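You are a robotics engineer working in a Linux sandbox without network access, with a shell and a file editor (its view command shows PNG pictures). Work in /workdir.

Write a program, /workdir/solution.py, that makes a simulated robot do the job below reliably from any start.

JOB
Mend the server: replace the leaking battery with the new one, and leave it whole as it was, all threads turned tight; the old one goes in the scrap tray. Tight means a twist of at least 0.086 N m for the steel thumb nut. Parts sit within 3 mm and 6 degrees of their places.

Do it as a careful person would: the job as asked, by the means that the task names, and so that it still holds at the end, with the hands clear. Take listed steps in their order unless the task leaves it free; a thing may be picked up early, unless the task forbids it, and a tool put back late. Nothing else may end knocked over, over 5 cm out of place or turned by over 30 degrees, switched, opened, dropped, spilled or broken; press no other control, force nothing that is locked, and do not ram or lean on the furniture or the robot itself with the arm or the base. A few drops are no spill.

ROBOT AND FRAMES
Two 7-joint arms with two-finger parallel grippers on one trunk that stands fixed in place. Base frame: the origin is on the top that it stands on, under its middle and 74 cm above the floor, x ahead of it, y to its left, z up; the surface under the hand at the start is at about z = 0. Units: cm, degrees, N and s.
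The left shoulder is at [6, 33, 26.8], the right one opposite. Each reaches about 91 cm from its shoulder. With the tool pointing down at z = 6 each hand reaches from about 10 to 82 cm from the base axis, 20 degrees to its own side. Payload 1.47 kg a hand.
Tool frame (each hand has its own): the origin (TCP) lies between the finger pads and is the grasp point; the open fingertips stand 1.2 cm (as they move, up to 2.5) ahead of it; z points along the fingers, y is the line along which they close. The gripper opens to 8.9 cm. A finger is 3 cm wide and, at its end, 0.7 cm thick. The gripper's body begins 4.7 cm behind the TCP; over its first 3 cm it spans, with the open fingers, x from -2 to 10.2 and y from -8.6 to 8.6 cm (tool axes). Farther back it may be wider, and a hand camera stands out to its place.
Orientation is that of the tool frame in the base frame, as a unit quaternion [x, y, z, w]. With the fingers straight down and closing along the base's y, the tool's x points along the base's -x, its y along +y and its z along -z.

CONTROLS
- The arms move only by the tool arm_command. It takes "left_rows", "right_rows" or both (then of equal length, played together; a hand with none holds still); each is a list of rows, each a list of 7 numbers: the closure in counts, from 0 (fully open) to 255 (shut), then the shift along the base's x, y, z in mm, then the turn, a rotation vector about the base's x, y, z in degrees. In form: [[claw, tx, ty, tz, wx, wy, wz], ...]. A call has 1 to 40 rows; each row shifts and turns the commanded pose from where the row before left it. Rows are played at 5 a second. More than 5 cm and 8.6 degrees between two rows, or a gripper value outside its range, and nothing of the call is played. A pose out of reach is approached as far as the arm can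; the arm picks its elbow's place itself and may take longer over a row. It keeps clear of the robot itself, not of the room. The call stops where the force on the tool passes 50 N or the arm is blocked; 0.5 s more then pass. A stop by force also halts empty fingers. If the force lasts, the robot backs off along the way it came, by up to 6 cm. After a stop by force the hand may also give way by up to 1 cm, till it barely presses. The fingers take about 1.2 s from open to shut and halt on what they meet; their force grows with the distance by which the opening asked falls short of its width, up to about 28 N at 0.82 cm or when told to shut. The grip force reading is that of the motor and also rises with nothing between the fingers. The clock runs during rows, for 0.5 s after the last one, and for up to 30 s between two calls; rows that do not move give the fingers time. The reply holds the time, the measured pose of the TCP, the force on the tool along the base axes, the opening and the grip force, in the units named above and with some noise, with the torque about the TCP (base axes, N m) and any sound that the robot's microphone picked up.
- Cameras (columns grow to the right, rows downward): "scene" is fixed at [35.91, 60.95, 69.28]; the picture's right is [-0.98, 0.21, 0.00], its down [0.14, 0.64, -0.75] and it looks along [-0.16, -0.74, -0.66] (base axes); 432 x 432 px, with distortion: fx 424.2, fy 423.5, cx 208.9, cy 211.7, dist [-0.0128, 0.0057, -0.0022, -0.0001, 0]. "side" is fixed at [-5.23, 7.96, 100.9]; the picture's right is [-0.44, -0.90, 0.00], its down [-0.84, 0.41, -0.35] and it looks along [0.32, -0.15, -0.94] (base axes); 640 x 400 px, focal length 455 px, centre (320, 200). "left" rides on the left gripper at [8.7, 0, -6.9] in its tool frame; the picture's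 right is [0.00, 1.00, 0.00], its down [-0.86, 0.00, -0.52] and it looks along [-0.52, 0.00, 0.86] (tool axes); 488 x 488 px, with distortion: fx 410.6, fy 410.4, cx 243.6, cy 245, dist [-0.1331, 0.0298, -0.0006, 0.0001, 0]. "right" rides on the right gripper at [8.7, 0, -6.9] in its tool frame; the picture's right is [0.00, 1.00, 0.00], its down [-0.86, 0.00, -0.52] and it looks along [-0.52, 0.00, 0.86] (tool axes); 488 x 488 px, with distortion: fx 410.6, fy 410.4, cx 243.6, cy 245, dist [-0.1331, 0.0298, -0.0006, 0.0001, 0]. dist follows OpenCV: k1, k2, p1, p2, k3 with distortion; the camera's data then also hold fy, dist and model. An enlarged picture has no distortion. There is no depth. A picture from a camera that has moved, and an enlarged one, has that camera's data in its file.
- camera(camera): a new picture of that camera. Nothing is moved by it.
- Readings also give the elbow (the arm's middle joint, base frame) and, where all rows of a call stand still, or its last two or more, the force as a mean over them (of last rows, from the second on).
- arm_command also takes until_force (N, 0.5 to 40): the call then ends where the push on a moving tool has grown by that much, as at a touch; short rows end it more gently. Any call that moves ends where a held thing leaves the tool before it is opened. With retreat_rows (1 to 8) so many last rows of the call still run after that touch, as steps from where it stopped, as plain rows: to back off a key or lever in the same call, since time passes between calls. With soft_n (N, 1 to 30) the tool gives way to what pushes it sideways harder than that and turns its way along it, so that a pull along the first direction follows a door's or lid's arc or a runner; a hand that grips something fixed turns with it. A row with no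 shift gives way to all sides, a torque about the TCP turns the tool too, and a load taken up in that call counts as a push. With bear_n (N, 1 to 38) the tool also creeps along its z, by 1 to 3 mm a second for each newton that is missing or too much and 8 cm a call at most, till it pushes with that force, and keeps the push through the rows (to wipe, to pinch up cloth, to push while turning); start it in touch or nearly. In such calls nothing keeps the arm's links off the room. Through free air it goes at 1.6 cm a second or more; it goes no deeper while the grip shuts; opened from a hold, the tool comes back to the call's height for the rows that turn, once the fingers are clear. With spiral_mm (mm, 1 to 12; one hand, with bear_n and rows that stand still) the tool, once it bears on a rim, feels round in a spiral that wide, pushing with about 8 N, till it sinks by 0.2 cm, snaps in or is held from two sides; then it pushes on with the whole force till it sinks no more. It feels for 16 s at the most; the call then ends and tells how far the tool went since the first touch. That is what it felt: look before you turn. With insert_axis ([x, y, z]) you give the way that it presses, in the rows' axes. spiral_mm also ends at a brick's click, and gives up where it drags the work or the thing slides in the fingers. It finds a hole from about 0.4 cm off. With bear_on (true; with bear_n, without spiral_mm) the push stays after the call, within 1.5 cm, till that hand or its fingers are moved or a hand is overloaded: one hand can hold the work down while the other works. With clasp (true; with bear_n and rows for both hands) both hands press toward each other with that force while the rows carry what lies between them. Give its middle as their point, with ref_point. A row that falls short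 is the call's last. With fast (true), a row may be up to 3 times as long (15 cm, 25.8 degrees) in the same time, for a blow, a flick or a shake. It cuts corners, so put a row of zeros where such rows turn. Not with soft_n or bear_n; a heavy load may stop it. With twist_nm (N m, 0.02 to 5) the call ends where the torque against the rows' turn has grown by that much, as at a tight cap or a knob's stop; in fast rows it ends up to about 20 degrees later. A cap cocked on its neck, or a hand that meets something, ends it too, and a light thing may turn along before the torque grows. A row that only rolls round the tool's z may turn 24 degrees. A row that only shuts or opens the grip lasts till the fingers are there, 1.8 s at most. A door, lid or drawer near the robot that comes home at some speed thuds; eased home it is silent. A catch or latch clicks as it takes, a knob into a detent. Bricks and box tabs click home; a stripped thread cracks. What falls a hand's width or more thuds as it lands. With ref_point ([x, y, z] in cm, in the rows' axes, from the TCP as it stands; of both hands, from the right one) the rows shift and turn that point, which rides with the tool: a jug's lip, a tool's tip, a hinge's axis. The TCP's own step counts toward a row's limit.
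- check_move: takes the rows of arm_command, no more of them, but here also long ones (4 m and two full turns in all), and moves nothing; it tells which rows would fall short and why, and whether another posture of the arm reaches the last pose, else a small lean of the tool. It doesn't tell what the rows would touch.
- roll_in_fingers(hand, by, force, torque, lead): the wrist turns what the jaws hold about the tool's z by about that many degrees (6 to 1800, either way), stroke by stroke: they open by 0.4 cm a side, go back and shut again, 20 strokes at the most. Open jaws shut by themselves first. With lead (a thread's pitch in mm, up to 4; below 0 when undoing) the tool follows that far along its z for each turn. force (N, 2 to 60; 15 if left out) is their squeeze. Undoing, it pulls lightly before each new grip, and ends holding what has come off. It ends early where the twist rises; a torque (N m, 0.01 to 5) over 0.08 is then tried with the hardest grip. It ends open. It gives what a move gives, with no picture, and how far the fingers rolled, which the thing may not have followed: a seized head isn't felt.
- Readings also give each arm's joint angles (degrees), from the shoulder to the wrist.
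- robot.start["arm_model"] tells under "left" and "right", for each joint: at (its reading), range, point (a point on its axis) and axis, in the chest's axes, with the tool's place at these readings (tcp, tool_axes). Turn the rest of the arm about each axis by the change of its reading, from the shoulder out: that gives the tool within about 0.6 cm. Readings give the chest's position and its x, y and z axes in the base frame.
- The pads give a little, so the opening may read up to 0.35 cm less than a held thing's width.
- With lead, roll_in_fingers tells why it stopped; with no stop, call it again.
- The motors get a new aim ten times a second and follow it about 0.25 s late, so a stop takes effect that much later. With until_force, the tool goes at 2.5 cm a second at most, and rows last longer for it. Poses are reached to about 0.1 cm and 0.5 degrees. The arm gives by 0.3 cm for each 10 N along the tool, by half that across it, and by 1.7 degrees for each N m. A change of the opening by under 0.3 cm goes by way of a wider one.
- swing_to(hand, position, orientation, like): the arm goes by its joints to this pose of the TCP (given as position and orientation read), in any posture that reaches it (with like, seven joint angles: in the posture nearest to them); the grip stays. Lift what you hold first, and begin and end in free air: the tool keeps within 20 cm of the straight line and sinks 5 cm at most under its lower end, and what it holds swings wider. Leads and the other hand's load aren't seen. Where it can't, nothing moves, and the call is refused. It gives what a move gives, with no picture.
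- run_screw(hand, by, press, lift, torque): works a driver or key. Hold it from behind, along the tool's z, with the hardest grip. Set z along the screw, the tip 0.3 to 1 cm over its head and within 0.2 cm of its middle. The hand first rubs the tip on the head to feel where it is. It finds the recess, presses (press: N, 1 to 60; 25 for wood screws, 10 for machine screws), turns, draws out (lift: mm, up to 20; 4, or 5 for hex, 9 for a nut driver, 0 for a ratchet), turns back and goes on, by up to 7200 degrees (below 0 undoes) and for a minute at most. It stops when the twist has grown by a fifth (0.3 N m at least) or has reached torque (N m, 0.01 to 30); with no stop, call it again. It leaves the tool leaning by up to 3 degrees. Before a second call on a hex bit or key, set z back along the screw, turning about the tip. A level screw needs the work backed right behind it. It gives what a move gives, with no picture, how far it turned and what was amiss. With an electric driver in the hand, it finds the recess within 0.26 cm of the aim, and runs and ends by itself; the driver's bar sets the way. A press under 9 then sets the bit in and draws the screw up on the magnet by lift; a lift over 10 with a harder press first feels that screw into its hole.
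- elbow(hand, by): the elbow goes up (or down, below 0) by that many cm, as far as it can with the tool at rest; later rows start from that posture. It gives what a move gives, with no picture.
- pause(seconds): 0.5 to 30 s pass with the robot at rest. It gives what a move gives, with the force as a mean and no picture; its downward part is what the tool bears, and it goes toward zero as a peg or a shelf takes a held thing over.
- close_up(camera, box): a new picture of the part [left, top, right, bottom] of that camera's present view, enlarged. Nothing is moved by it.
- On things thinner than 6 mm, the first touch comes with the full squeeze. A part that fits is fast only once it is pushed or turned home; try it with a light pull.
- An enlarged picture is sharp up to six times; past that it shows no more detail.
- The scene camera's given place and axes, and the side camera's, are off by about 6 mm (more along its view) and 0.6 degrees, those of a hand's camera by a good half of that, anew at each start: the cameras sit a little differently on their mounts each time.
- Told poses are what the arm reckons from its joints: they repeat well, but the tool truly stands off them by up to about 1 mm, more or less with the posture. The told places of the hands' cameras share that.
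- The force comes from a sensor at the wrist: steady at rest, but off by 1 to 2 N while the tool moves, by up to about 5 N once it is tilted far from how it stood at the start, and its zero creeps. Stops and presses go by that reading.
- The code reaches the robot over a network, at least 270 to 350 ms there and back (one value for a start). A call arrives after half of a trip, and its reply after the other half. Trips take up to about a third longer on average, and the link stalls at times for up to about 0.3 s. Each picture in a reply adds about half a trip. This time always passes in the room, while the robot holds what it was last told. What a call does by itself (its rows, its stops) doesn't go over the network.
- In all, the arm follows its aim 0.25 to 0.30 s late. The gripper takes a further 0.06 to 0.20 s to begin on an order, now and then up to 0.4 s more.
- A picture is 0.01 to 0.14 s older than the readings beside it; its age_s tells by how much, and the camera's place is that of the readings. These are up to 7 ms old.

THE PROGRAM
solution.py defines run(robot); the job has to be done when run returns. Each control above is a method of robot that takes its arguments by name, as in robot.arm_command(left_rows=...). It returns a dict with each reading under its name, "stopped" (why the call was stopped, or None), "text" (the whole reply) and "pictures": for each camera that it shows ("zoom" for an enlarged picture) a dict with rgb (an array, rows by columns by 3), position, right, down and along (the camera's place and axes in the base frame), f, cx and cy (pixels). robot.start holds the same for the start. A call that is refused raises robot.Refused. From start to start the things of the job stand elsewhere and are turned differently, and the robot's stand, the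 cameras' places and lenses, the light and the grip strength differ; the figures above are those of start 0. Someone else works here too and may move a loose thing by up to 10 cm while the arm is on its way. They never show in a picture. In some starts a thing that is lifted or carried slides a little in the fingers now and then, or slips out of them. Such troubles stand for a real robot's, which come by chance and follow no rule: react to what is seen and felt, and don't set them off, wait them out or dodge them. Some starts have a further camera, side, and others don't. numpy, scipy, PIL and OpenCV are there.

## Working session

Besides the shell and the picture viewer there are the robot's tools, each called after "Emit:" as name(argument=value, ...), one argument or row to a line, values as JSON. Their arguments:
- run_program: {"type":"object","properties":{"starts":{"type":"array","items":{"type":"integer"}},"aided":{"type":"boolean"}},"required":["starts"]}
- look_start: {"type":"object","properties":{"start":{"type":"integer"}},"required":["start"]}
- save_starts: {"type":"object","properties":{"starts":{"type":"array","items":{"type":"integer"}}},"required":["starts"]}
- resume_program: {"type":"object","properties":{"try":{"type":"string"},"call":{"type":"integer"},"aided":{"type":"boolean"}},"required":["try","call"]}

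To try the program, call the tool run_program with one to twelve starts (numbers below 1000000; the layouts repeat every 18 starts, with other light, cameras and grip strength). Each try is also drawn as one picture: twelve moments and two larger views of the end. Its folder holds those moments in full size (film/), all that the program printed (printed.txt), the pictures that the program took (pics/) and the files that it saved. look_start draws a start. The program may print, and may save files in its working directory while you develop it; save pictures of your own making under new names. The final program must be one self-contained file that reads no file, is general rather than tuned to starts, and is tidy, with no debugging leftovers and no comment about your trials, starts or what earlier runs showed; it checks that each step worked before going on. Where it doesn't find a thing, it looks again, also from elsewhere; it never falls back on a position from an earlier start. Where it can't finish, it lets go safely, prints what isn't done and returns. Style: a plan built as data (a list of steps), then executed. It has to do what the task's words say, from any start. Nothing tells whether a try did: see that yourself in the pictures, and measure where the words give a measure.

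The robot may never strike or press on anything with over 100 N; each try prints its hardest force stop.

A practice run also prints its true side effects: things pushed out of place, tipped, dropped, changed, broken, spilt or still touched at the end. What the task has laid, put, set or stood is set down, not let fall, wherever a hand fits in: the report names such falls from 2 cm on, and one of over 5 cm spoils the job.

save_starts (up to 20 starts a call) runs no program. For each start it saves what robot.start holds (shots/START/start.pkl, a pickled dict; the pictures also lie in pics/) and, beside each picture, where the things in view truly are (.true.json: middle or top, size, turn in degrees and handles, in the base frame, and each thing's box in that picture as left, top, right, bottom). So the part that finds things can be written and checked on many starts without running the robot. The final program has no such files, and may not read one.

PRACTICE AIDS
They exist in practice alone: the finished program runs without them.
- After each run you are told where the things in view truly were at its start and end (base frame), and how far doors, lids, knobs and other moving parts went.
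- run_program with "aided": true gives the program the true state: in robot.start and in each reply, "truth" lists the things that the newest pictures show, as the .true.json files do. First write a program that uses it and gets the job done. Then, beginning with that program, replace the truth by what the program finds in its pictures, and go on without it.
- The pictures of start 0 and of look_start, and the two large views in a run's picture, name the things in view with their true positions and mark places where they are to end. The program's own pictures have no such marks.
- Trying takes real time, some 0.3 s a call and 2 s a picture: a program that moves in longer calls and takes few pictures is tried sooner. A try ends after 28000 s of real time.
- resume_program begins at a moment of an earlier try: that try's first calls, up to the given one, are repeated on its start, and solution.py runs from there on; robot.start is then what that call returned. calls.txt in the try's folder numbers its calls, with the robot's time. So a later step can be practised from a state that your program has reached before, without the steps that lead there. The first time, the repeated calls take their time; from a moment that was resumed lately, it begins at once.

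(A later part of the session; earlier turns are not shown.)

```bash
cd /workdir/dev; cat src/5_job.py | tail -n +421
```

```text
        arm.fingers(0)
        if abs(arm.opening - grip.width) > 0.35:
            part.missed_widths.append(grip.width)
            raise Setback(f"the fingers missed the {part.name}")
        part.missed_widths = []

    def take_up(self, part, grip):
        """Note the gripped part as the arm's load, and how it sits and looks in the fingers."""
        arm = self.arm
        along, _, depth = (inv(arm.tool) @ part.pose @ grip.pose)[:3, 3]
        arm.load, arm.grip, arm.held = part, grip, shift(along, 0, depth) @ inv(grip.pose)
        arm.imprint = Imprint(arm.picture(), arm.tool @ arm.held, part.prisms)

    def lifts(self):
        """Ease the load off what it lies on, square to itself or else straight up; False if it sticks."""
        arm, part, grasped = self.arm, self.arm.load, self.arm.aim
        square = part.pose[:3, 2] * np.sign(part.pose[2, 2])
        for way in [square, UP] if 0.15 < square[2] < 0.99 else [UP]:
            eased = shift(*way * np.clip(self.rise(grasped) - 1, 0, 0.6 * part.height)) @ grasped
            if not arm.go(eased, self.hover(eased), pace=0.5, until_force=5):
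                return True
            arm.go(grasped, pace=GENTLE_PACE, until_force=2 * TOUCH)
        return False

    def pick(self, part, choice):
        """Take a part up as chosen; False if, seen from close by, it lies differently."""
        self.adopt(choice.stance)
        host, before = part.host, part.pose
        self.calibrate(host or part)
        self.inspect(host or part, before @ choice.grip.pose)
        if not near(before, part.pose, 3, 15):
            return False
        grip = choice.grip._replace(exact=choice.grip.exact and part.square)
        self.grasp(part, grip)
        part.leave()
        self.take_up(part, grip)
        if not self.lifts():
            self.arm.load = None
            if host:
                part.join(host)
            raise Setback(f"the {part.name} sticks")
        return True

    def lower(self, goal, above, force=TOUCH):
        """Lower the load to that height over its goal, or until it touches; gives its height."""
        arm = self.arm
        arm.go(shift(z=above) @ goal @ inv(arm.held), pace=GENTLE_PACE, until_force=force)
        return arm.load.pose[2, 3] - goal[2, 3]

    def poise(self, goal, above):
        """Bring the load exactly over its goal, allowing for how it sits in the fingers."""
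        arm = self.arm
        self.travel(self.hover(goal @ inv(arm.held), 2))
        self.measure_hold()
        self.require(line(arm.aim, goal @ inv(arm.held)))
        arm.settle(shift(z=above) @ goal @ inv(arm.held))

    def release(self, room=FINGER_ROOM):
        """Open the fingers by that much, draw them back and raise the hand clear."""
        arm = self.arm
        arm.load = None
        arm.fingers(min(arm.opening + room, WIDE_OPEN))
        back = arm.aim @ shift(z=-np.clip(self.hover(arm.aim)[2, 3] - arm.aim[2, 3], 0, 3))
        arm.go(back, self.hover(back))

    def set_down(self, part, goal):
        arm = self.arm
        rise = shortfall(goal @ inv(arm.held), arm.opening)
        self.poise(goal, rise + (3.2 if part.kind is OLD_BATTERY else 2.2))
        height = self.lower(goal, -0.9)
        part.place, part.undone = shift(z=height * (height > rise + 0.6)) @ goal, 0.0
        part.lost = not arm.grip.exact or abs(height - rise) > 0.6
        self.release()
        if part.lost:
            self.find(part)

    def insert(self, part, seat, depth):
        """Lower the load into the server until it rests at that height over the seat."""
        arm = self.arm
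        for _ in range(2):
            self.inspect(self.server, self.server.pose @ seat @ inv(arm.held))
            goal = self.server.pose @ seat
            self.poise(goal, max(part.kind.entry, part.height - 1.8) + 0.4)
            height = self.lower(goal, depth - 0.45)
            for radius in (0.15, 0.3):
                if height > depth + SEATED:
                    arm.feel_round(radius)
                    height = self.lower(at_height(part.pose, goal[2, 3]), depth - 0.45, 2 * TOUCH)
            if abs(height - depth) <= SEATED:
                return
            arm.go(self.hover(arm.aim, 2), pace=0.5)
        self.lay_aside(part)
        raise Setback(f"the {part.name} does not go into the server")

    def sits(self, part):
        """Look whether a part sits in its place in the server."""
        self.inspect(self.server, at_height(self.arm.aim, 0))
        rest = self.server.kind.prisms + [prism for other in self.server.stack if other is not part
                                          for prism in other.seated]
        pose, share = fit([self.view], part.prisms, part.pose, (0.1, 0.1, 0.1, 1, 1, 2),
                          [(self.server.pose, rest)])
        return share > 0.3 and near(pose, part.pose, 0.25, 4)

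    # ---- nuts

    def sweep(self, stance, nut):
        """The longest run of hand turns that are free at a nut, clockwise end first, and its cost."""
        radius, bearing, height, _ = stance.polar(
            self.server.pose @ nut.seat @ shift(z=nut.undone) @ NUT.holds[0].pose)
        poses = stance.pose(radius, bearing, height, around(150, SWEEP_STEP))
        cost = self.awkwardness(stance, poses, NUT_WIDTH + FINGER_ROOM, self.relief(self.server), 5)
        runs, count = ndimage.label(cost < 6)
        if not count:
            return poses[:0], np.inf
        run = runs == np.bincount(runs)[1:].argmax() + 1
        return poses[run], np.median(cost[run]) + 60 / run.sum()

    def stroke(self, nut, way):
        """The pose to begin turning a nut at (way is 1 to undo it), and how far the hand can turn."""
        sweep = self.sweep(self.stance, nut)[0]
        poses = list(sweep[::way])
        while poses and not self.arm.reaches(self.way_to(poses[0])):
            del poses[0]
        while poses and not self.arm.reaches(self.way_to(poses[0]) + poses):
            del poses[-1]
        if len(poses) < 6:
            self.stance.balks += list(sweep)
            raise Setback(f"the {self.arm.side} hand has no room to turn the {nut.name}")
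        return poses[0], SWEEP_STEP * (len(poses) - 1)

    def take_hold(self, nut, way):
        """Grip a nut on its rod, ready to turn it that way; gives the angle of a stroke."""
        self.adopt(min(self.stances, key=lambda stance: self.sweep(stance, nut)[1]
                       + self.change_cost(stance)))
        self.calibrate(self.server)
        pose, angle = self.stroke(nut, way)
        grip = NUT.holds[0]._replace(pose=inv(nut.pose) @ pose)
        self.inspect(self.server, pose @ spin(-20 * way))
        self.grasp(nut, grip)
        return angle

    def turns_tight(self):
        """Grip the nut and turn it on in small steps; True once the measured twist is high enough.

        The hand bears down a little meanwhile, so that the server does not turn along.
        """
        arm = self.arm

        def twist_after(angle):
            arm.go(arm.aim @ spin(angle))
            return arm.torque[2]

        zero = np.mean([twist_after(0) for _ in range(3)])
        arm.fingers(0)
        arm.go(shift(z=-BEARING_DOWN) @ arm.aim)
        twists, tight = [], False
        while not tight and len(twists) < 20 and (len(twists) < 10 or np.mean(twists[-4:]) > 0.04):
            twists.append(twist_after(3) - zero)
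            tight = sum(twists[-2:]) / 2 > TIGHT or sum(twists[-5:]) / 5 > 0.8 * TIGHT
        arm.go(shift(z=BEARING_DOWN) @ arm.aim)
        arm.fingers(NUT_OPENING)
        return tight

    def comes_off(self):
        """Pull lightly at the gripped nut; if its thread holds it, go back."""
        gripping = self.arm.aim
        held = self.arm.go(shift(z=0.7) @ gripping, pace=0.08, until_force=2.5)
        if held:
            self.arm.go(gripping)
        return not held

    # ---- the steps

    def survey(self):
        self.withdraw()
        self.bench = Bench(self.arms)
        views = self.panorama()
        for thing in (self.server, self.tray, self.spare):
            if not self.recognise(views, thing, (25, 0), 70):
                raise Setback(f"the {thing.name} is nowhere to be seen")
            self.bench.heights[self.bench.under(thing, 2 + thing.height / 4)] = 0
        self.adopt(min(self.stances, key=lambda stance: self.change_cost(stance) + min(
            self.sweep(stance, self.parts[nut])[1] for nut in NUTS)))
        self.calibrate(self.server)

    def unscrew(self, nut):
        stroke = self.take_hold(nut, 1)
        arm, turned = self.arm, nut.undone / THREAD_LEAD * 360
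        while turned < 2 * THREAD_ANGLE:
            rise = min(stroke / 360 * THREAD_LEAD, THREAD_LENGTH - nut.undone)
            arm.roll(0, stroke, rise)
            turned, nut.undone = turned + stroke, nut.undone + rise
            if abs(arm.opening - NUT_WIDTH) > 0.35:
                raise Setback(f"the fingers lost the {nut.name}")
            if turned > THREAD_ANGLE + 60 and self.comes_off():
                nut.leave()
                nut.place = arm.tool @ inv(NUT.holds[0].pose)
                self.take_up(nut, NUT.holds[0])
                arm.go(self.hover(arm.aim), pace=1)
                return
            arm.roll(NUT_OPENING, -stroke)
        raise Setback(f"the {nut.name} does not come off")

    def take_off(self, nut):
        if nut.host:
            self.unscrew(nut)
        self.lay_aside(nut)

    def lay_aside(self, part):
        if part not in self.standing() or not part.stands or self.crowded(part):
            self.set_down(part, self.fetch(part, *self.spots(part)))

    def scrapped(self, part):
        return (part in self.standing()
                and inside([(self.tray.pose, TRAY.prisms)], part.corners * (1, 1, 0.5)).min() > -0.1)

    def scrap(self, part):
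        if not self.scrapped(part):
            x, yaw = grid((0, -1, 1), range(0, 360, 30)).T
            places = upright(x, 0, 0.3, yaw)
            goal = self.fetch(part, self.tray.pose @ places, 0.2 * abs(x) + 0.3 * (yaw % 180 > 0), self.tray)
            place = inv(self.tray.pose) @ goal
            self.inspect(self.tray, goal @ inv(self.arm.held))
            self.set_down(part, self.tray.pose @ place)
            self.inspect(part, at_height(self.arm.aim, 0))
        if not self.scrapped(part):
            raise Setback(f"the {part.name} does not lie in the tray")

    def put_in(self, part):
        if part.host and self.sits(part):
            return
        self.fetch(part, (self.server.pose @ part.seat)[None], np.zeros(1), self.server)
        self.insert(part, part.seat, 0)
        part.join(self.server)
        self.release()
        if not self.sits(part):
            raise Setback(f"the {part.name} does not sit right")

    def start_nut(self, nut):
        seats = self.server.pose @ nut.seat @ spin(np.arange(0, 360, 30))
        self.fetch(nut, seats, np.zeros(len(seats)), self.server)
        arm = self.arm
        pose, angle = self.stroke(nut, -1)
        self.insert(nut, nut.seat @ spin(yaw_of(pose @ arm.held) - yaw_of(self.server.pose)), THREAD_LENGTH)
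        turns = span(0, -angle, 8)
        axis = frame(origin=nut.pose[:3, 3])
        arm.play(list(axis @ upright(0, 0, turns / 360 * THREAD_LEAD - 0.04, turns) @ inv(axis) @ arm.aim),
                 twist_nm=0.12)
        if self.comes_off():
            self.lay_aside(nut)
            raise Setback(f"the thread has not taken the {nut.name}")
        nut.join(self.server, THREAD_LENGTH - angle / 360 * THREAD_LEAD)
        self.release(NUT_ROOM)

    def tighten(self, nut):
        stroke = self.take_hold(nut, -1)
        arm, start = self.arm, shift(z=-nut.undone) @ self.arm.aim
        for _ in range(int(2 * THREAD_ANGLE / stroke)):
            snug = arm.roll(0, -stroke, -min(stroke / 360 * THREAD_LEAD, nut.undone), twist_nm=0.09)
            turned = (yaw_of(start) - yaw_of(arm.tool) + 20) % 360 - 20
            nut.undone = max(nut.undone - turned / 360 * THREAD_LEAD, 0)
            if snug:
                arm.fingers(NUT_OPENING)
                arm.go(shift(z=nut.undone) @ start @ spin(turned))
            arm.roll(NUT_OPENING, turned)
            if snug:
                if self.turns_tight():
                    nut.undone = 0.0
                    self.release(0)
                    if not self.sits(nut):
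                        raise Setback(f"the {nut.name} is not down on the cover")
                    return
                arm.go(shift(z=nut.undone) @ start)
        raise Setback(f"the {nut.name} does not get tight")

    def put_on(self, nut):
        if not nut.host:
            self.start_nut(nut)
        self.tighten(nut)

    def withdraw(self):
        """Leave the stance by its gate, or where the arm cannot get there, straight up."""
        if self.stance:
            arm, path = self.arm, self.way_to(self.stance.gate)
            self.stance = None
            arm.play(path if arm.reaches(path) else line(arm.aim, at_height(arm.aim, HIGH)))

    # ---- setbacks

    def recover(self):
        """Get the hand clear, and find whatever is no longer where it was."""
        if self.arm.load:
            self.arm.go(self.hover(self.arm.aim), pace=1)
        elif self.stance:
            self.release(NUT_ROOM)
        for part in self.parts.values():
            if part.lost:
                self.find(part)

    def attempt(self, step):
        """Carry out a step, trying again after setbacks; gives the last of them if it fails."""
        trouble = None
        for stance in self.stances:
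            stance.balks, stance.setbacks = [], 0
        for _ in range(ATTEMPTS):
            try:
                if trouble:
                    self.recover()
                return step.action(self, *(self.parts[name] for name in step.parts))
            except (Setback, self.robot.Refused) as setback:
                trouble = setback
                if self.stance:
                    self.stance.setbacks += 1
        return trouble

    def give_up(self):
        try:
            if self.arm.load:
                self.lay_aside(self.arm.load)
            if self.stance:
                self.release(NUT_ROOM)
                self.withdraw()
        except (Setback, self.robot.Refused) as setback:
            print(f"Could not clear up: {setback}.")


# ---------------------------------------------------------------------------- the plan

Step = namedtuple("Step", "words action parts", defaults=[()])

ATTEMPTS = 8
NUTS = ["left nut", "right nut"]
LAYERS = ["cover", "drive board", "main board", "battery clamp"]
PLAN = [
    Step("find the server, the new battery and the scrap tray", Job.survey),
    *(Step(f"unscrew the {nut} and lay it aside", Job.take_off, [nut]) for nut in NUTS),
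    *(Step(f"lay the {layer} aside", Job.lay_aside, [layer]) for layer in LAYERS),
    Step("put the leaking battery in the scrap tray", Job.scrap, ["leaking battery"]),
    Step("put in the new battery", Job.put_in, ["new battery"]),
    *(Step(f"put back the {layer}", Job.put_in, [layer]) for layer in reversed(LAYERS)),
    *(Step(f"screw the {nut} on tight", Job.put_on, [nut]) for nut in NUTS),
    Step("take the hands clear", Job.withdraw),
]


def run(robot):
    job = Job(robot)
    for index, step in enumerate(PLAN):
        trouble = job.attempt(step)
        if trouble:
            job.give_up()
            print(f"Stopped: {trouble}. Not done: {'; '.join(left.words for left in PLAN[index:])}.")
            return
    print("The server is mended.")
```

```bash
cd /workdir/dev; cat src/4_arm.py
```

```text
# ---------------------------------------------------------------------------- moving

WIDE_OPEN = 8.9
HIGH = 33.0
EASY_REACH = 42.0
MAX_ROWS = 40
TOUCH = 3.0
UPPER_ARM, FOREARM = 29.8, 35.1
WRIST_BACK, WRIST_OUT, WRIST_UP = 24.7, 7.6, -2.1
WRIST_POINTS = np.r_[grid([-4], (-3, 0, 3), span(-17, -8, 3)), grid([-12.5], span(-5, 5, 3), span(-29, -20, 3))]
PARKED = np.array([60, -8, 0, 22, 0, 30, 0])


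def finger_corners(opening):
    """Corners of convex pieces that enclose the fingers, in the tool's frame."""
    tip, inner = fingertip(opening), opening / 2
    levels = [grid((-half, half), (inner, inner + thickness), [tip - back])
              for half, thickness, back in ((1.3, 0.8, 0), (1.6, 1.6, 3.5), (1.8, 3.2, 6))]
    return [np.r_[lower, upper] * (1, side, 1)
            for side in (-1, 1) for lower, upper in zip(levels, levels[1:])]


def hand_points(opening):
    """Points on the underside of the fingers, the gripper's body and the camera."""
    body = grid(span(-3, 3, 3), span(-opening / 2 - 4.2, opening / 2 + 4.2, 3), [-4.5])
    return np.concatenate([*finger_corners(opening), body, grid((5.5, 8, 10.5), (-2, 0, 2), [-4.7])])


def shortfall(poses, opening):
    """How far the tool must stay over these poses for its fingers to be off the bench."""
    return (0.06 - apply(poses, np.concatenate(finger_corners(opening)[::2]))[..., 2].min(-1)).clip(0)


class Arm:
    """One arm: its readings, the pose it was last sent to (aim), and what its fingers hold."""

    def __init__(self, robot, side):
        self.robot, self.side = robot, side
        self.model = {key: np.array(value) for key, value in robot.start["arm_model"][side].items()}
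        self.chest = shift(*robot.start["chest position"])
        self.base = apply(self.chest, self.model["point"])[0, :2]
        self.inward = -np.sign(self.base[1])
        self.read(robot.start)
        self.aim, self.sightings = self.tool, 1
        self.camera = inv(self.tool) @ View(robot.start["pictures"][side]).told
        self.mount, self.cast, self.calibrated = np.eye(4), None, False
        self.closure, self.parked = 0, False
        self.load, self.grip, self.held, self.imprint = None, None, None, None

    def read(self, reply):
        def reading(name):
            return np.array(reply[f"{self.side}_{name}"], float)

        self.tool = frame(Rotation.from_quat(reading("orientation")).as_matrix(), reading("position"))
        self.joints, self.opening = reading("joint angles"), float(reading("gripper_width"))
        self.force, self.torque = reading("contact_force"), reading("torque")
        return reply

    def forward(self, joints):
        """The tool's pose at these joint angles, and the joints' places and axes."""
        pose, places, axes = self.chest, [], []
        for point, axis, angle in zip(self.model["point"], self.model["axis"],
                                      joints - self.model["at"]):
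            places.append(apply(pose, [point])[0])
            axes.append(pose[:3, :3] @ axis)
            pose = pose @ twist([*point, *axis / norm(axis) * angle]) @ shift(*-point)
        tool = pose @ frame(self.model["tool_axes"].T, self.model["tcp"])
        return tool, np.array(places), np.array(axes)

    def posture(self, pose, joints):
        """Joint angles near the given ones that reach the pose, with the forearm's roll kept."""
        joints = np.array(joints, float)
        for _ in range(60):
            tool, places, axes = self.forward(joints)
            miss = gap(tool, pose) * np.repeat([1, np.radians(20)], 3)
            rates = np.r_[np.cross(axes, tool[:3, 3] - places).T, 20 * axes.T]
            rates[:, 4] = 0
            change = np.degrees(rates.T @ np.linalg.solve(rates @ rates.T + 0.5 * np.eye(6), miss))
            joints += change / max(1, np.abs(change).max() / 10)
        return joints

    def swing(self, joints, halvings=2):
        """Go by the joints to that posture; in halves, where the robot finds no way there at once."""
        pose = self.forward(joints)[0]
        try:
            reply = self.read(self.robot.swing_to(
                hand=self.side, position=pose[:3, 3].tolist(), like=[float(angle) for angle in joints],
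                orientation=Rotation.from_matrix(pose[:3, :3]).as_quat().tolist()))
        except self.robot.Refused:
            if not halvings:
                raise
            for stage in (self.joints + joints) / 2, joints:
                self.swing(stage, halvings - 1)
            return
        self.aim, self.sightings, self.parked = self.tool, 1, False
        if reply["stopped"]:
            raise Setback(f"the {self.side} arm met something")

    def park(self):
        """Raise the arm out of the other one's way."""
        if not self.parked:
            self.swing(PARKED)
            self.parked = True

    def rows(self, poses):
        steps = map(gap, [self.aim, *poses], poses)
        return {f"{self.side}_rows": [[self.closure, *np.r_[10 * step[:3], step[3:]].round(4).tolist()]
                                      for step in steps]}

    def play(self, poses, **stops):
        """Pass through the poses, one to a row; True if one of the given stops ended it."""
        for first in range(0, len(poses), MAX_ROWS):
            batch = poses[first:first + MAX_ROWS]
            reply = self.read(self.robot.arm_command(**self.rows(batch), **stops))
            short = not reply["stopped"] and not near(self.tool, batch[-1], 1.5, 8)
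            if reply["stopped"] or short or "out of reach" in reply["text"]:
                self.aim, self.sightings = self.tool, 1
            else:
                self.aim = batch[-1]
            if self.load:
                self.load.place = self.tool @ self.held
                if self.opening < self.grip.width / 2:
                    part, self.load = self.load, None
                    part.lost, part.examined = True, False
                    raise Setback(f"the {part.name} slipped out of the fingers")
            if short or reply["stopped"] and not stops:
                raise Setback(f"the {self.side} arm did not get there")
            if reply["stopped"]:
                return True
        return False

    def go(self, *poses, pace=3.5, **stops):
        return self.play(line(self.aim, *poses, pace=pace), **stops)

    def settle(self, pose):
        """Come to rest at a pose in free air, learning where the arm is truly being sent."""
        for _ in range(3):
            self.go(pose, pose, pace=1.5)
            miss = gap(self.aim, self.tool)
            self.sightings += 1
            self.aim = stepped(self.aim, miss / min(self.sightings, 3))
            if norm(miss[:2]) < 0.06 and norm(miss[3:]) < 0.4:
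                break
        self.go(pose)

    def roll(self, opening, angle, rise=0.0, **stops):
        """Set the fingers, then turn the tool about its own axis, anticlockwise from above."""
        self.set_fingers(opening)
        turns = shift(z=rise) @ self.aim @ spin(-span(0, angle, 23.9))
        return self.play([self.aim, *turns], **stops)

    def feel_round(self, radius):
        """Spiral out and in again with a light push, so that the load slips into its guides."""
        angles = np.radians(span(0, 1440, 45))
        radii = np.interp(angles, angles[[0, -6, -1]], (0, radius, 0))
        poses = upright(radii * np.cos(angles), radii * np.sin(angles), 0, 0) @ self.aim
        self.read(self.robot.arm_command(**self.rows(list(poses)), bear_n=TOUCH + 1))
        self.aim, self.sightings = self.tool, 1
        self.play([self.aim])

    def set_fingers(self, opening):
        """The opening for the rows to come."""
        self.closure = int(np.clip(round((8.98 - opening) / 0.0355), 0, 255)) if opening else 255

    def fingers(self, opening):
        self.set_fingers(opening)
        self.play([self.aim])

    def reaches(self, path):
        path = path[:-1][::len(path) // MAX_ROWS + 1] + path[-1:]
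        return "fall short" not in self.robot.check_move(**self.rows(path[-MAX_ROWS:]))["text"]

    def picture(self):
        """A view from the hand's camera with the fingers ruled out."""
        view = View(self.robot.camera(camera=self.side)["pictures"][self.side], self.mount, self.cast)
        self.tool = view.told @ inv(self.camera)
        for corners in finger_corners(self.opening):
            view.mask(apply(self.tool, corners), 3 if self.calibrated else 20)
        return view


class Stance:
    """An arm with its wrist one way round: plain reaches far, flipped reaches close to its base.

    flip is 0 for the plain wrist, and 1 or -1 for the way the forearm is rolled to flip it. A pose
    is given by its radius and bearing from the arm's base, its height, and the turn of the hand
    from the middle of the wrist's range.
    """

    def __init__(self, arm, flip):
        self.arm, self.flip, self.flipped = arm, flip, flip != 0
        self.nearest, self.turning_radius = (14.0, 24.0) if flip else (23.5, 30.5)
        self.mid_turn = 180 * self.flipped + 35 * flip * arm.inward
        self.balks, self.setbacks = [], 0

    def polar(self, poses):
        x, y = poses[..., 0, 3] - self.arm.base[0], poses[..., 1, 3] - self.arm.base[1]
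        bearing = np.degrees(np.arctan2(y, x))
        turn = wrap(yaw_of(poses) - bearing - self.mid_turn)
        return np.hypot(x, y), bearing, poses[..., 2, 3], turn

    def pose(self, radius, bearing, height, turn):
        return upright(*self.arm.base, 0, bearing) @ hanging(radius, 0, height, turn + self.mid_turn)

    @property
    def gate(self):
        """A pose high over the middle of the bench, where the arm has room to change posture."""
        return self.pose(37 if self.flipped else EASY_REACH, 45 * self.arm.inward, HIGH, 0)

    def enter(self):
        """Take up this stance at its gate, with the elbow up."""
        flip = self.flip
        guess = [45 - 15 * flip, 15, 25 * flip, 80, 165 * flip, -85, 0] if flip else [45, 0, 0, 100, 0, 80, 0]
        self.arm.swing(self.arm.posture(self.gate, guess))

    def forearm(self, poses):
        """The lowest and outermost place of the forearm, where the wrist is flipped."""
        radius, bearing, height, turn = self.polar(erect(poses, WRIST_BACK))
        return self.pose(radius + 12, bearing, height + 17, turn)

    def leaning(self, poses):
        """The cost of the tool's lean; only the plain wrist leans far, and only outward."""
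        ahead, aside, down = np.moveaxis((spin(-self.polar(poses)[1]) @ poses)[..., :3, 2], -1, 0)
        allowed = -down > np.where(self.flipped | (ahead < 0) | (abs(aside) > 0.2), 0.78, 0.45)
        return np.where(allowed, (12 if self.flipped else 3) * (1 + down) + 6 * aside ** 2, np.inf)

    def strain(self, poses, right_limit):
        """Zero for erect poses that the arm reaches with ease, infinite for those out of its reach."""
        radius, bearing, height, turn = self.polar(poses)
        out = radius + (WRIST_OUT if self.flipped else -WRIST_OUT)
        up = WRIST_UP + np.array([height, np.full_like(height, HIGH)])
        stretch, bearing = np.hypot(out, up), np.radians(bearing)
        bend = (UPPER_ARM ** 2 + stretch ** 2 - FOREARM ** 2) / (2 * UPPER_ARM * stretch)
        elbow = UPPER_ARM * np.cos(np.arctan2(up, out) + np.arccos(np.clip(bend, -1, 1)))
        sway = 28 if self.flipped else np.maximum(0.3 * elbow, -1.5 * elbow)
        elbow_y = self.arm.base[1] + np.maximum(elbow * np.sin(bearing) - sway, -28).min(0)
        heading = np.stack([np.cos(bearing), np.sin(bearing)], -1)
        past_trunk = self.arm.base + heading * np.clip(-heading @ self.arm.base, 0, out)[..., None]
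        hand = apply(poses, [(0, 0, 0), self.arm.camera[:3, 3]])[..., :2]
        from_own = norm(hand - self.arm.base, axis=-1).min(-1)
        hand = np.concatenate([hand, (self.arm.base + heading * out[..., None])[..., None, :]], -2)
        from_other = (norm(hand - self.arm.base * (1, -1), axis=-1) + (0, 4, 2.5)).min(-1)
        inward = self.arm.inward * np.degrees(bearing)
        shoulder_left = 3 * radius + (self.flip * inward - 15 if self.flipped else inward + 8)
        margins = np.array([(radius - self.nearest) / 5, (62.5 - stretch[0]) / 6, (156 - abs(turn)) / 25,
                            (elbow_y - right_limit) / 2, (norm(past_trunk, axis=-1) - 10) / 4,
                            (from_own - 12) / 3, (from_other - 16.5) / 6, shoulder_left / 25])
        strain = np.where(margins.min(0) < 0, np.inf, ((1 - margins).clip(0) ** 2).sum(0))
        for balk in self.balks:
            alike = ((norm(poses[..., :2, 3] - balk[:2, 3], axis=-1) < 4)
                     & (abs(wrap(yaw_of(poses) - yaw_of(balk))) < 30))
            strain = strain + 10 * alike
        return strain

    def route(self, start, end):
        """Poses at height zero that lead from one place to another, round the arm's own base."""
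        start, end = at_height(start, 0), at_height(end, 0)
        first, last = np.array(self.polar(erect(start))), np.array(self.polar(erect(end)))
        turning = abs(last[3] - first[3])
        least = max(min(first[0], last[0], EASY_REACH), self.turning_radius if turning > 25 else 0)
        length = norm(end[:2, 3] - start[:2, 3])
        count = int(max(length / 3, abs((last - first)[[1, 3]].sum()) / 8)) + 1
        _, bearings, _, turns = np.linspace(first, last, count + 1).T
        radii = norm(np.linspace(start[:2, 3], end[:2, 3], count + 1) - self.arm.base, axis=1)
        path = self.pose(np.maximum(radii, least), bearings, 0, turns)
        return np.array([*line(erect(start), start)[::-1], *path, *line(erect(end), end)])


class Bench:
    """How high the things that are no part of the job may stand over each square cm of the bench.

    A column is free from the lowest level up at which a camera has looked through it at bare bench.
    """

    CORNER, CELLS, LEVELS = np.array([-15, -100]), (96, 181), np.array([0, 2, 4, 7, 10, 14, 18, 23])
    UNSEEN = 28.0

    def __init__(self, arms):
        self.places = grid(*map(np.arange, self.CELLS)).reshape(*self.CELLS, 2) + self.CORNER
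        self.heights = np.full(self.CELLS, self.UNSEEN)
        self.mat = np.zeros(self.CELLS, bool)
        self.trunk = 14.0 * (norm(self.places / (7, 10), axis=2) < 1)
        self.columns = sum(norm(self.places - arm.base, axis=2) < 7.7 for arm in arms)

    def carve(self, view):
        mat = view.colour("mat")
        bare = cv2.blur(np.dstack([np.maximum(mat, view.colour("wood")), mat])
                        * view.clear[..., None], (9, 9))
        for level in self.LEVELS:
            pixels = view.project(np.dstack([self.places, np.full(self.CELLS, level)]))
            free = sample(bare, pixels) > 0.85
            self.heights[free[..., 0] & (self.heights > level)] = level
            if level == 0:
                self.mat |= free[..., 1]

    def under(self, thing, margin):
        centre, size, yaw = cv2.minAreaRect(thing.corners[:, :2].astype(np.float32))
        return (np.abs((self.places - centre) @ spin(yaw)[:2, :2]) < np.divide(size, 2) + margin).all(2)

    def is_open(self, pose):
        """Whether there is bare bench round a place."""
        return (self.heights[norm(self.places - pose[:2, 3], axis=2) < 12] == 0).sum() > 130

    def relief(self, things):
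        """The heights with the given things added."""
        return np.max([self.heights, self.trunk,
                       *(thing.corners[:, 2].max() * self.under(thing, 0.5) for thing in things)], axis=0)

    def lookup(self, chart, points):
        cells = np.round(points[..., :2] - self.CORNER).astype(int).clip(0, np.subtract(self.CELLS, 1))
        return chart[cells[..., 0], cells[..., 1]]

    def overlap(self, relief, poses, points, margin):
        """How deep the points dip into the relief, widened by the margin, at each pose."""
        points = apply(poses, points)
        widened = ndimage.maximum_filter(relief, 2 * margin + 1)
        return (self.lookup(widened, points) - points[..., 2]).max(-1)

    @property
    def right_limit(self):
        """The y up to which an elbow is surely clear of the wall at the bench's right end."""
        ahead, ys = abs(self.places[:, 0, 0] - 30) < 15, self.places[0, :, 1]
        bench_end = ys[(self.heights[ahead] == 0).mean(0) > 0.6].min(initial=0)
        mat_end = ys[self.mat[ahead].mean(0) > 0.3].min(initial=0)
        return min(max(bench_end + 12, mat_end - 12), -35.5)
```

```bash
cd /workdir/dev; cat t24.py; cat shim.py
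```

```text
from rp import *
import glob,multiprocessing as mp
def one(r):
    r=r.split('/')[-1];D=load(r);T=truths(r);J=Job(FR);J.stance=J.stances[0]
    ds=[d for d in D.values() if d['parts']['server'][0] is None][:20];vs=[view(d) for d in ds]
    for side in('left','right'):
        own=[v for v,d in zip(vs,ds) if d['side']==side]
        if not own: return r+' none'
        c=colour_cast(own[:5])
        for v in own: v.cast=c
    for v in vs: J.bench.carve(v)
    allT=[t for d in ds for t in T.get(d['n'],[])];o=[]
    for th in (J.server,J.tray,J.spare):
        sh=[];m=sol.match
        def mm(*a,**k): x=m(*a,**k);sh.append(round(float(x[1]),2));return x
        sol.match=mm;ok=J.recognise(vs,th,(25,0),70);sol.match=m
        t=ok and tr(allT,th.name,th.pose);o.append('%s %s'%('%.1f'%norm(th.pose[:2,3]-t[1][:2]) if t else ok,sh))
    return r+' '+' | '.join(o)
if __name__=='__main__':
    cv2.setNumThreads(0);seen={}
    for r in sorted(x for a in sys.argv[1:] for x in glob.glob(f'../runs/{a}_*')): seen[r.split('_')[-1]]=r
    with mp.Pool(2) as p:
        for s in p.imap(one,list(seen.values())): print(s.replace(', ',' ').replace('0.','.'))


# ======== dev shim
import time as _time, traceback as _tb, pickle as _pk, functools as _ft
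np.set_printoptions(precision=2,suppress=True,linewidth=200)
_log=open('log.txt','w');_S={'n':0,'t':0,'pic':0}
def L(*a): _log.write(' '.join(str(x) for x in a)+'\n');_log.flush()
def _f(x):
    if isinstance(x,Part): return x.name
    if isinstance(x,Grip): return 'G%.1f%s'%(x.width,'E'*int(x.exact))
    if isinstance(x,Choice): return ' '.join(map(_f,x))
    if isinstance(x,Stance): return x.arm.side+('F' if x.flipped else 'N')
    if isinstance(x,np.ndarray) and x.shape==(4,4):
        z=x[:3,2]*np.sign(x[2,2]);return '<%.2f %.2f %.2f y%.1f t%.1f,%.1f>'%(*x[:3,3],yaw_of(x),*np.degrees(z[:2])) if x[2,2]>.99 else '<%.2f %.2f %.2f y%.1f T%.1f>'%(*x[:3,3],yaw_of(x),np.degrees(np.arccos(max(x[2,2],-1))))
    if isinstance(x,np.ndarray) and x.size>8: return 'arr%s'%(x.shape,)
    if isinstance(x,(float,np.floating)): return '%.2f'%x
    if isinstance(x,(list,tuple)): 
        if len(x) and isinstance(x[0],View): return 'v'+','.join(str(getattr(v,'n','?')) for v in x[:7])
        if len(x) and isinstance(x[0],Prism): return 'P%d'%len(x)
        return '('+' '.join(_f(y) for y in x[:4])+')'
    return str(x)
def _wrap(owner,name,pre=False,nargs=9):
    fn=owner[name] if isinstance(owner,dict) else getattr(owner,name)
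    k=0 if isinstance(owner,dict) else 1
    def w(*a,**kw):
        if pre: L(' >',name,*map(_f,a[k:k+nargs]))
        t=_time.process_time();r=fn(*a,**kw);t=_time.process_time()-t
        if not pre or r is not None: L(' =',name,*map(_f,a[k:k+nargs]),'->',_f(r),'(%.1fs)'%t if t>1 else '')
        return r
    if isinstance(owner,dict): owner[name]=w
    else: setattr(owner,name,w)
class _Proxy:
    def __init__(s,r): s.r=r;s.start=r.start;s.Refused=r.Refused
    def __getattr__(s,name):
        def call(**kw):
            _S['n']+=1
            try: r=getattr(s.r,name)(**kw)
            except Exception as e: L('  #%d'%_S['n'],name,'REFUSED',e,str(kw)[:300]);raise
            h=kw.get('hand') or kw.get('camera') or ('left' if 'left_rows' in kw else 'right')
            if name=='check_move':
                if 'fall short' in r['text']: L('  #%d'%_S['n'],'CHECK',r['text'][:400])
            elif 'time_s' in r:
                T=frame(Rotation.from_quat(r[h+'_orientation']).as_matrix(),r[h+'_position'])
                ex=[l for l in r['text'].split('\n') if l and not l.startswith(('left_','right_','chest','time_s','left joints','right joints','stopped','truth'))]
                L('  #%d'%_S['n'],'t%.0f'%r['time_s'],name[:5],h[0],len(kw.get(h+'_rows',[])),{k:v for k,v in kw.items() if k in('until_force','twist_nm','bear_n','spiral_mm','soft_n')} or '',_f(T),'w',r[h+'_gripper_width'],'F',r[h+'_contact_force'],'Tz',r[h+'_torque'][2],'q',[round(a) for a in r[h+'_joint angles']],'el',[round(a) for a in r[h+'_elbow']],('STOP '+r['stopped'][8:110]) if r['stopped'] else '',ex or '')
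            if name in('camera','close_up') and r.get('truth'):
                t=r['truth'];t=t['things'] if isinstance(t,dict) else t
                L('  #%d'%_S['n'],'truth',[(o['name'].split()[-2][:4]+o['name'].split()[-1][:4],o['centre'],o['yaw'],o['tilt']) for o in t if 'centre' in o and o['name'] not in ('server leaflet','coffee mug')])
            return r
        return call
_vi=View.__init__
def _vinit(s,*a,**k): _vi(s,*a,**k);s.n=_S['n']
View.__init__=_vinit
_ap=Arm.picture
def _picture(s):
    v=_ap(s);job=_S['job']
    st={p.name:(p.place,p.host and p.host.name,p.undone) for p in job.parts.values()}
    _pk.dump(dict(rgb=cv2.imencode('.png',v.rgb.astype(np.uint8))[1],told=v.told,mount=v.mount,cast=v.cast,focal=v.focal,centre=v.centre,lens=v.lens,tool=s.tool,opening=s.opening,side=s.side,cal=s.calibrated,load=s.load and s.load.name,held=s.held,parts=st,stack=[p.name for p in job.server.stack],n=_S['n']),_S['views']);_S['views'].flush()
    return v
Arm.picture=_picture
for _n in ('sightings','colour_share'): _wrap(globals(),_n,nargs=3)
_wrap(globals(),'fit',nargs=3)
for _n in 'adopt find views_round inspect calibrate grasp poise set_down insert recover give_up'.split():
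    if hasattr(Job,_n): _wrap(Job,_n,True)
for _n in 'lower sits turns_tight take_hold lifts'.split():
    if hasattr(Job,_n): _wrap(Job,_n)
_wrap(Job,'choose',nargs=1);_wrap(Search,'run',nargs=0);_wrap(Part,'found',nargs=1)
_mh=Job.measure_hold
def _mhold(s,*a):
    b=s.arm.held;r=_mh(s,*a);L(' = HOLD',s.arm.load.name,_f(b),'change',gap(b,s.arm.held),r);return r
Job.measure_hold=_mhold
def _sinit(s,*a): Exception.__init__(s,*a);L('!! SETBACK',*a);_S.setdefault('sb',[]).append('#%d %s'%(_S['n'],a[0]))
Setback.__init__=_sinit
_at=Job.attempt
def _attempt(s,step):
    _S['job']=s;L('== STEP',step.words,'call',_S['n'])
    r=_at(s,step)
    _pk.dump((s.bench.heights,s.bench.mat),open('bench.pkl','wb'))
    if step.action is Job.survey: _pk.dump((s.bench.heights,s.bench.mat),open('bench0.pkl','wb'));L('limit',s.bench.right_limit,'casts',[a.cast for a in s.arms])
    L('mounts',[untwist(a.mount) for a in s.arms]) if step.action is Job.withdraw else 0
    if _STOP and _STOP in step.words: raise SystemExit
    return r
Job.attempt=_attempt
_run=run
def run(robot):
    _S['views']=open('views.pkl','wb');t=_time.time()
    try: _run(_Proxy(robot))
    except SystemExit: pass
    except Exception: L(_tb.format_exc());print(_tb.format_exc()[-600:])
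    print('setbacks:',_S.get('sb',[])[:12],'cpu %.0f wall %.0f'%(_time.process_time(),_time.time()-t))
```

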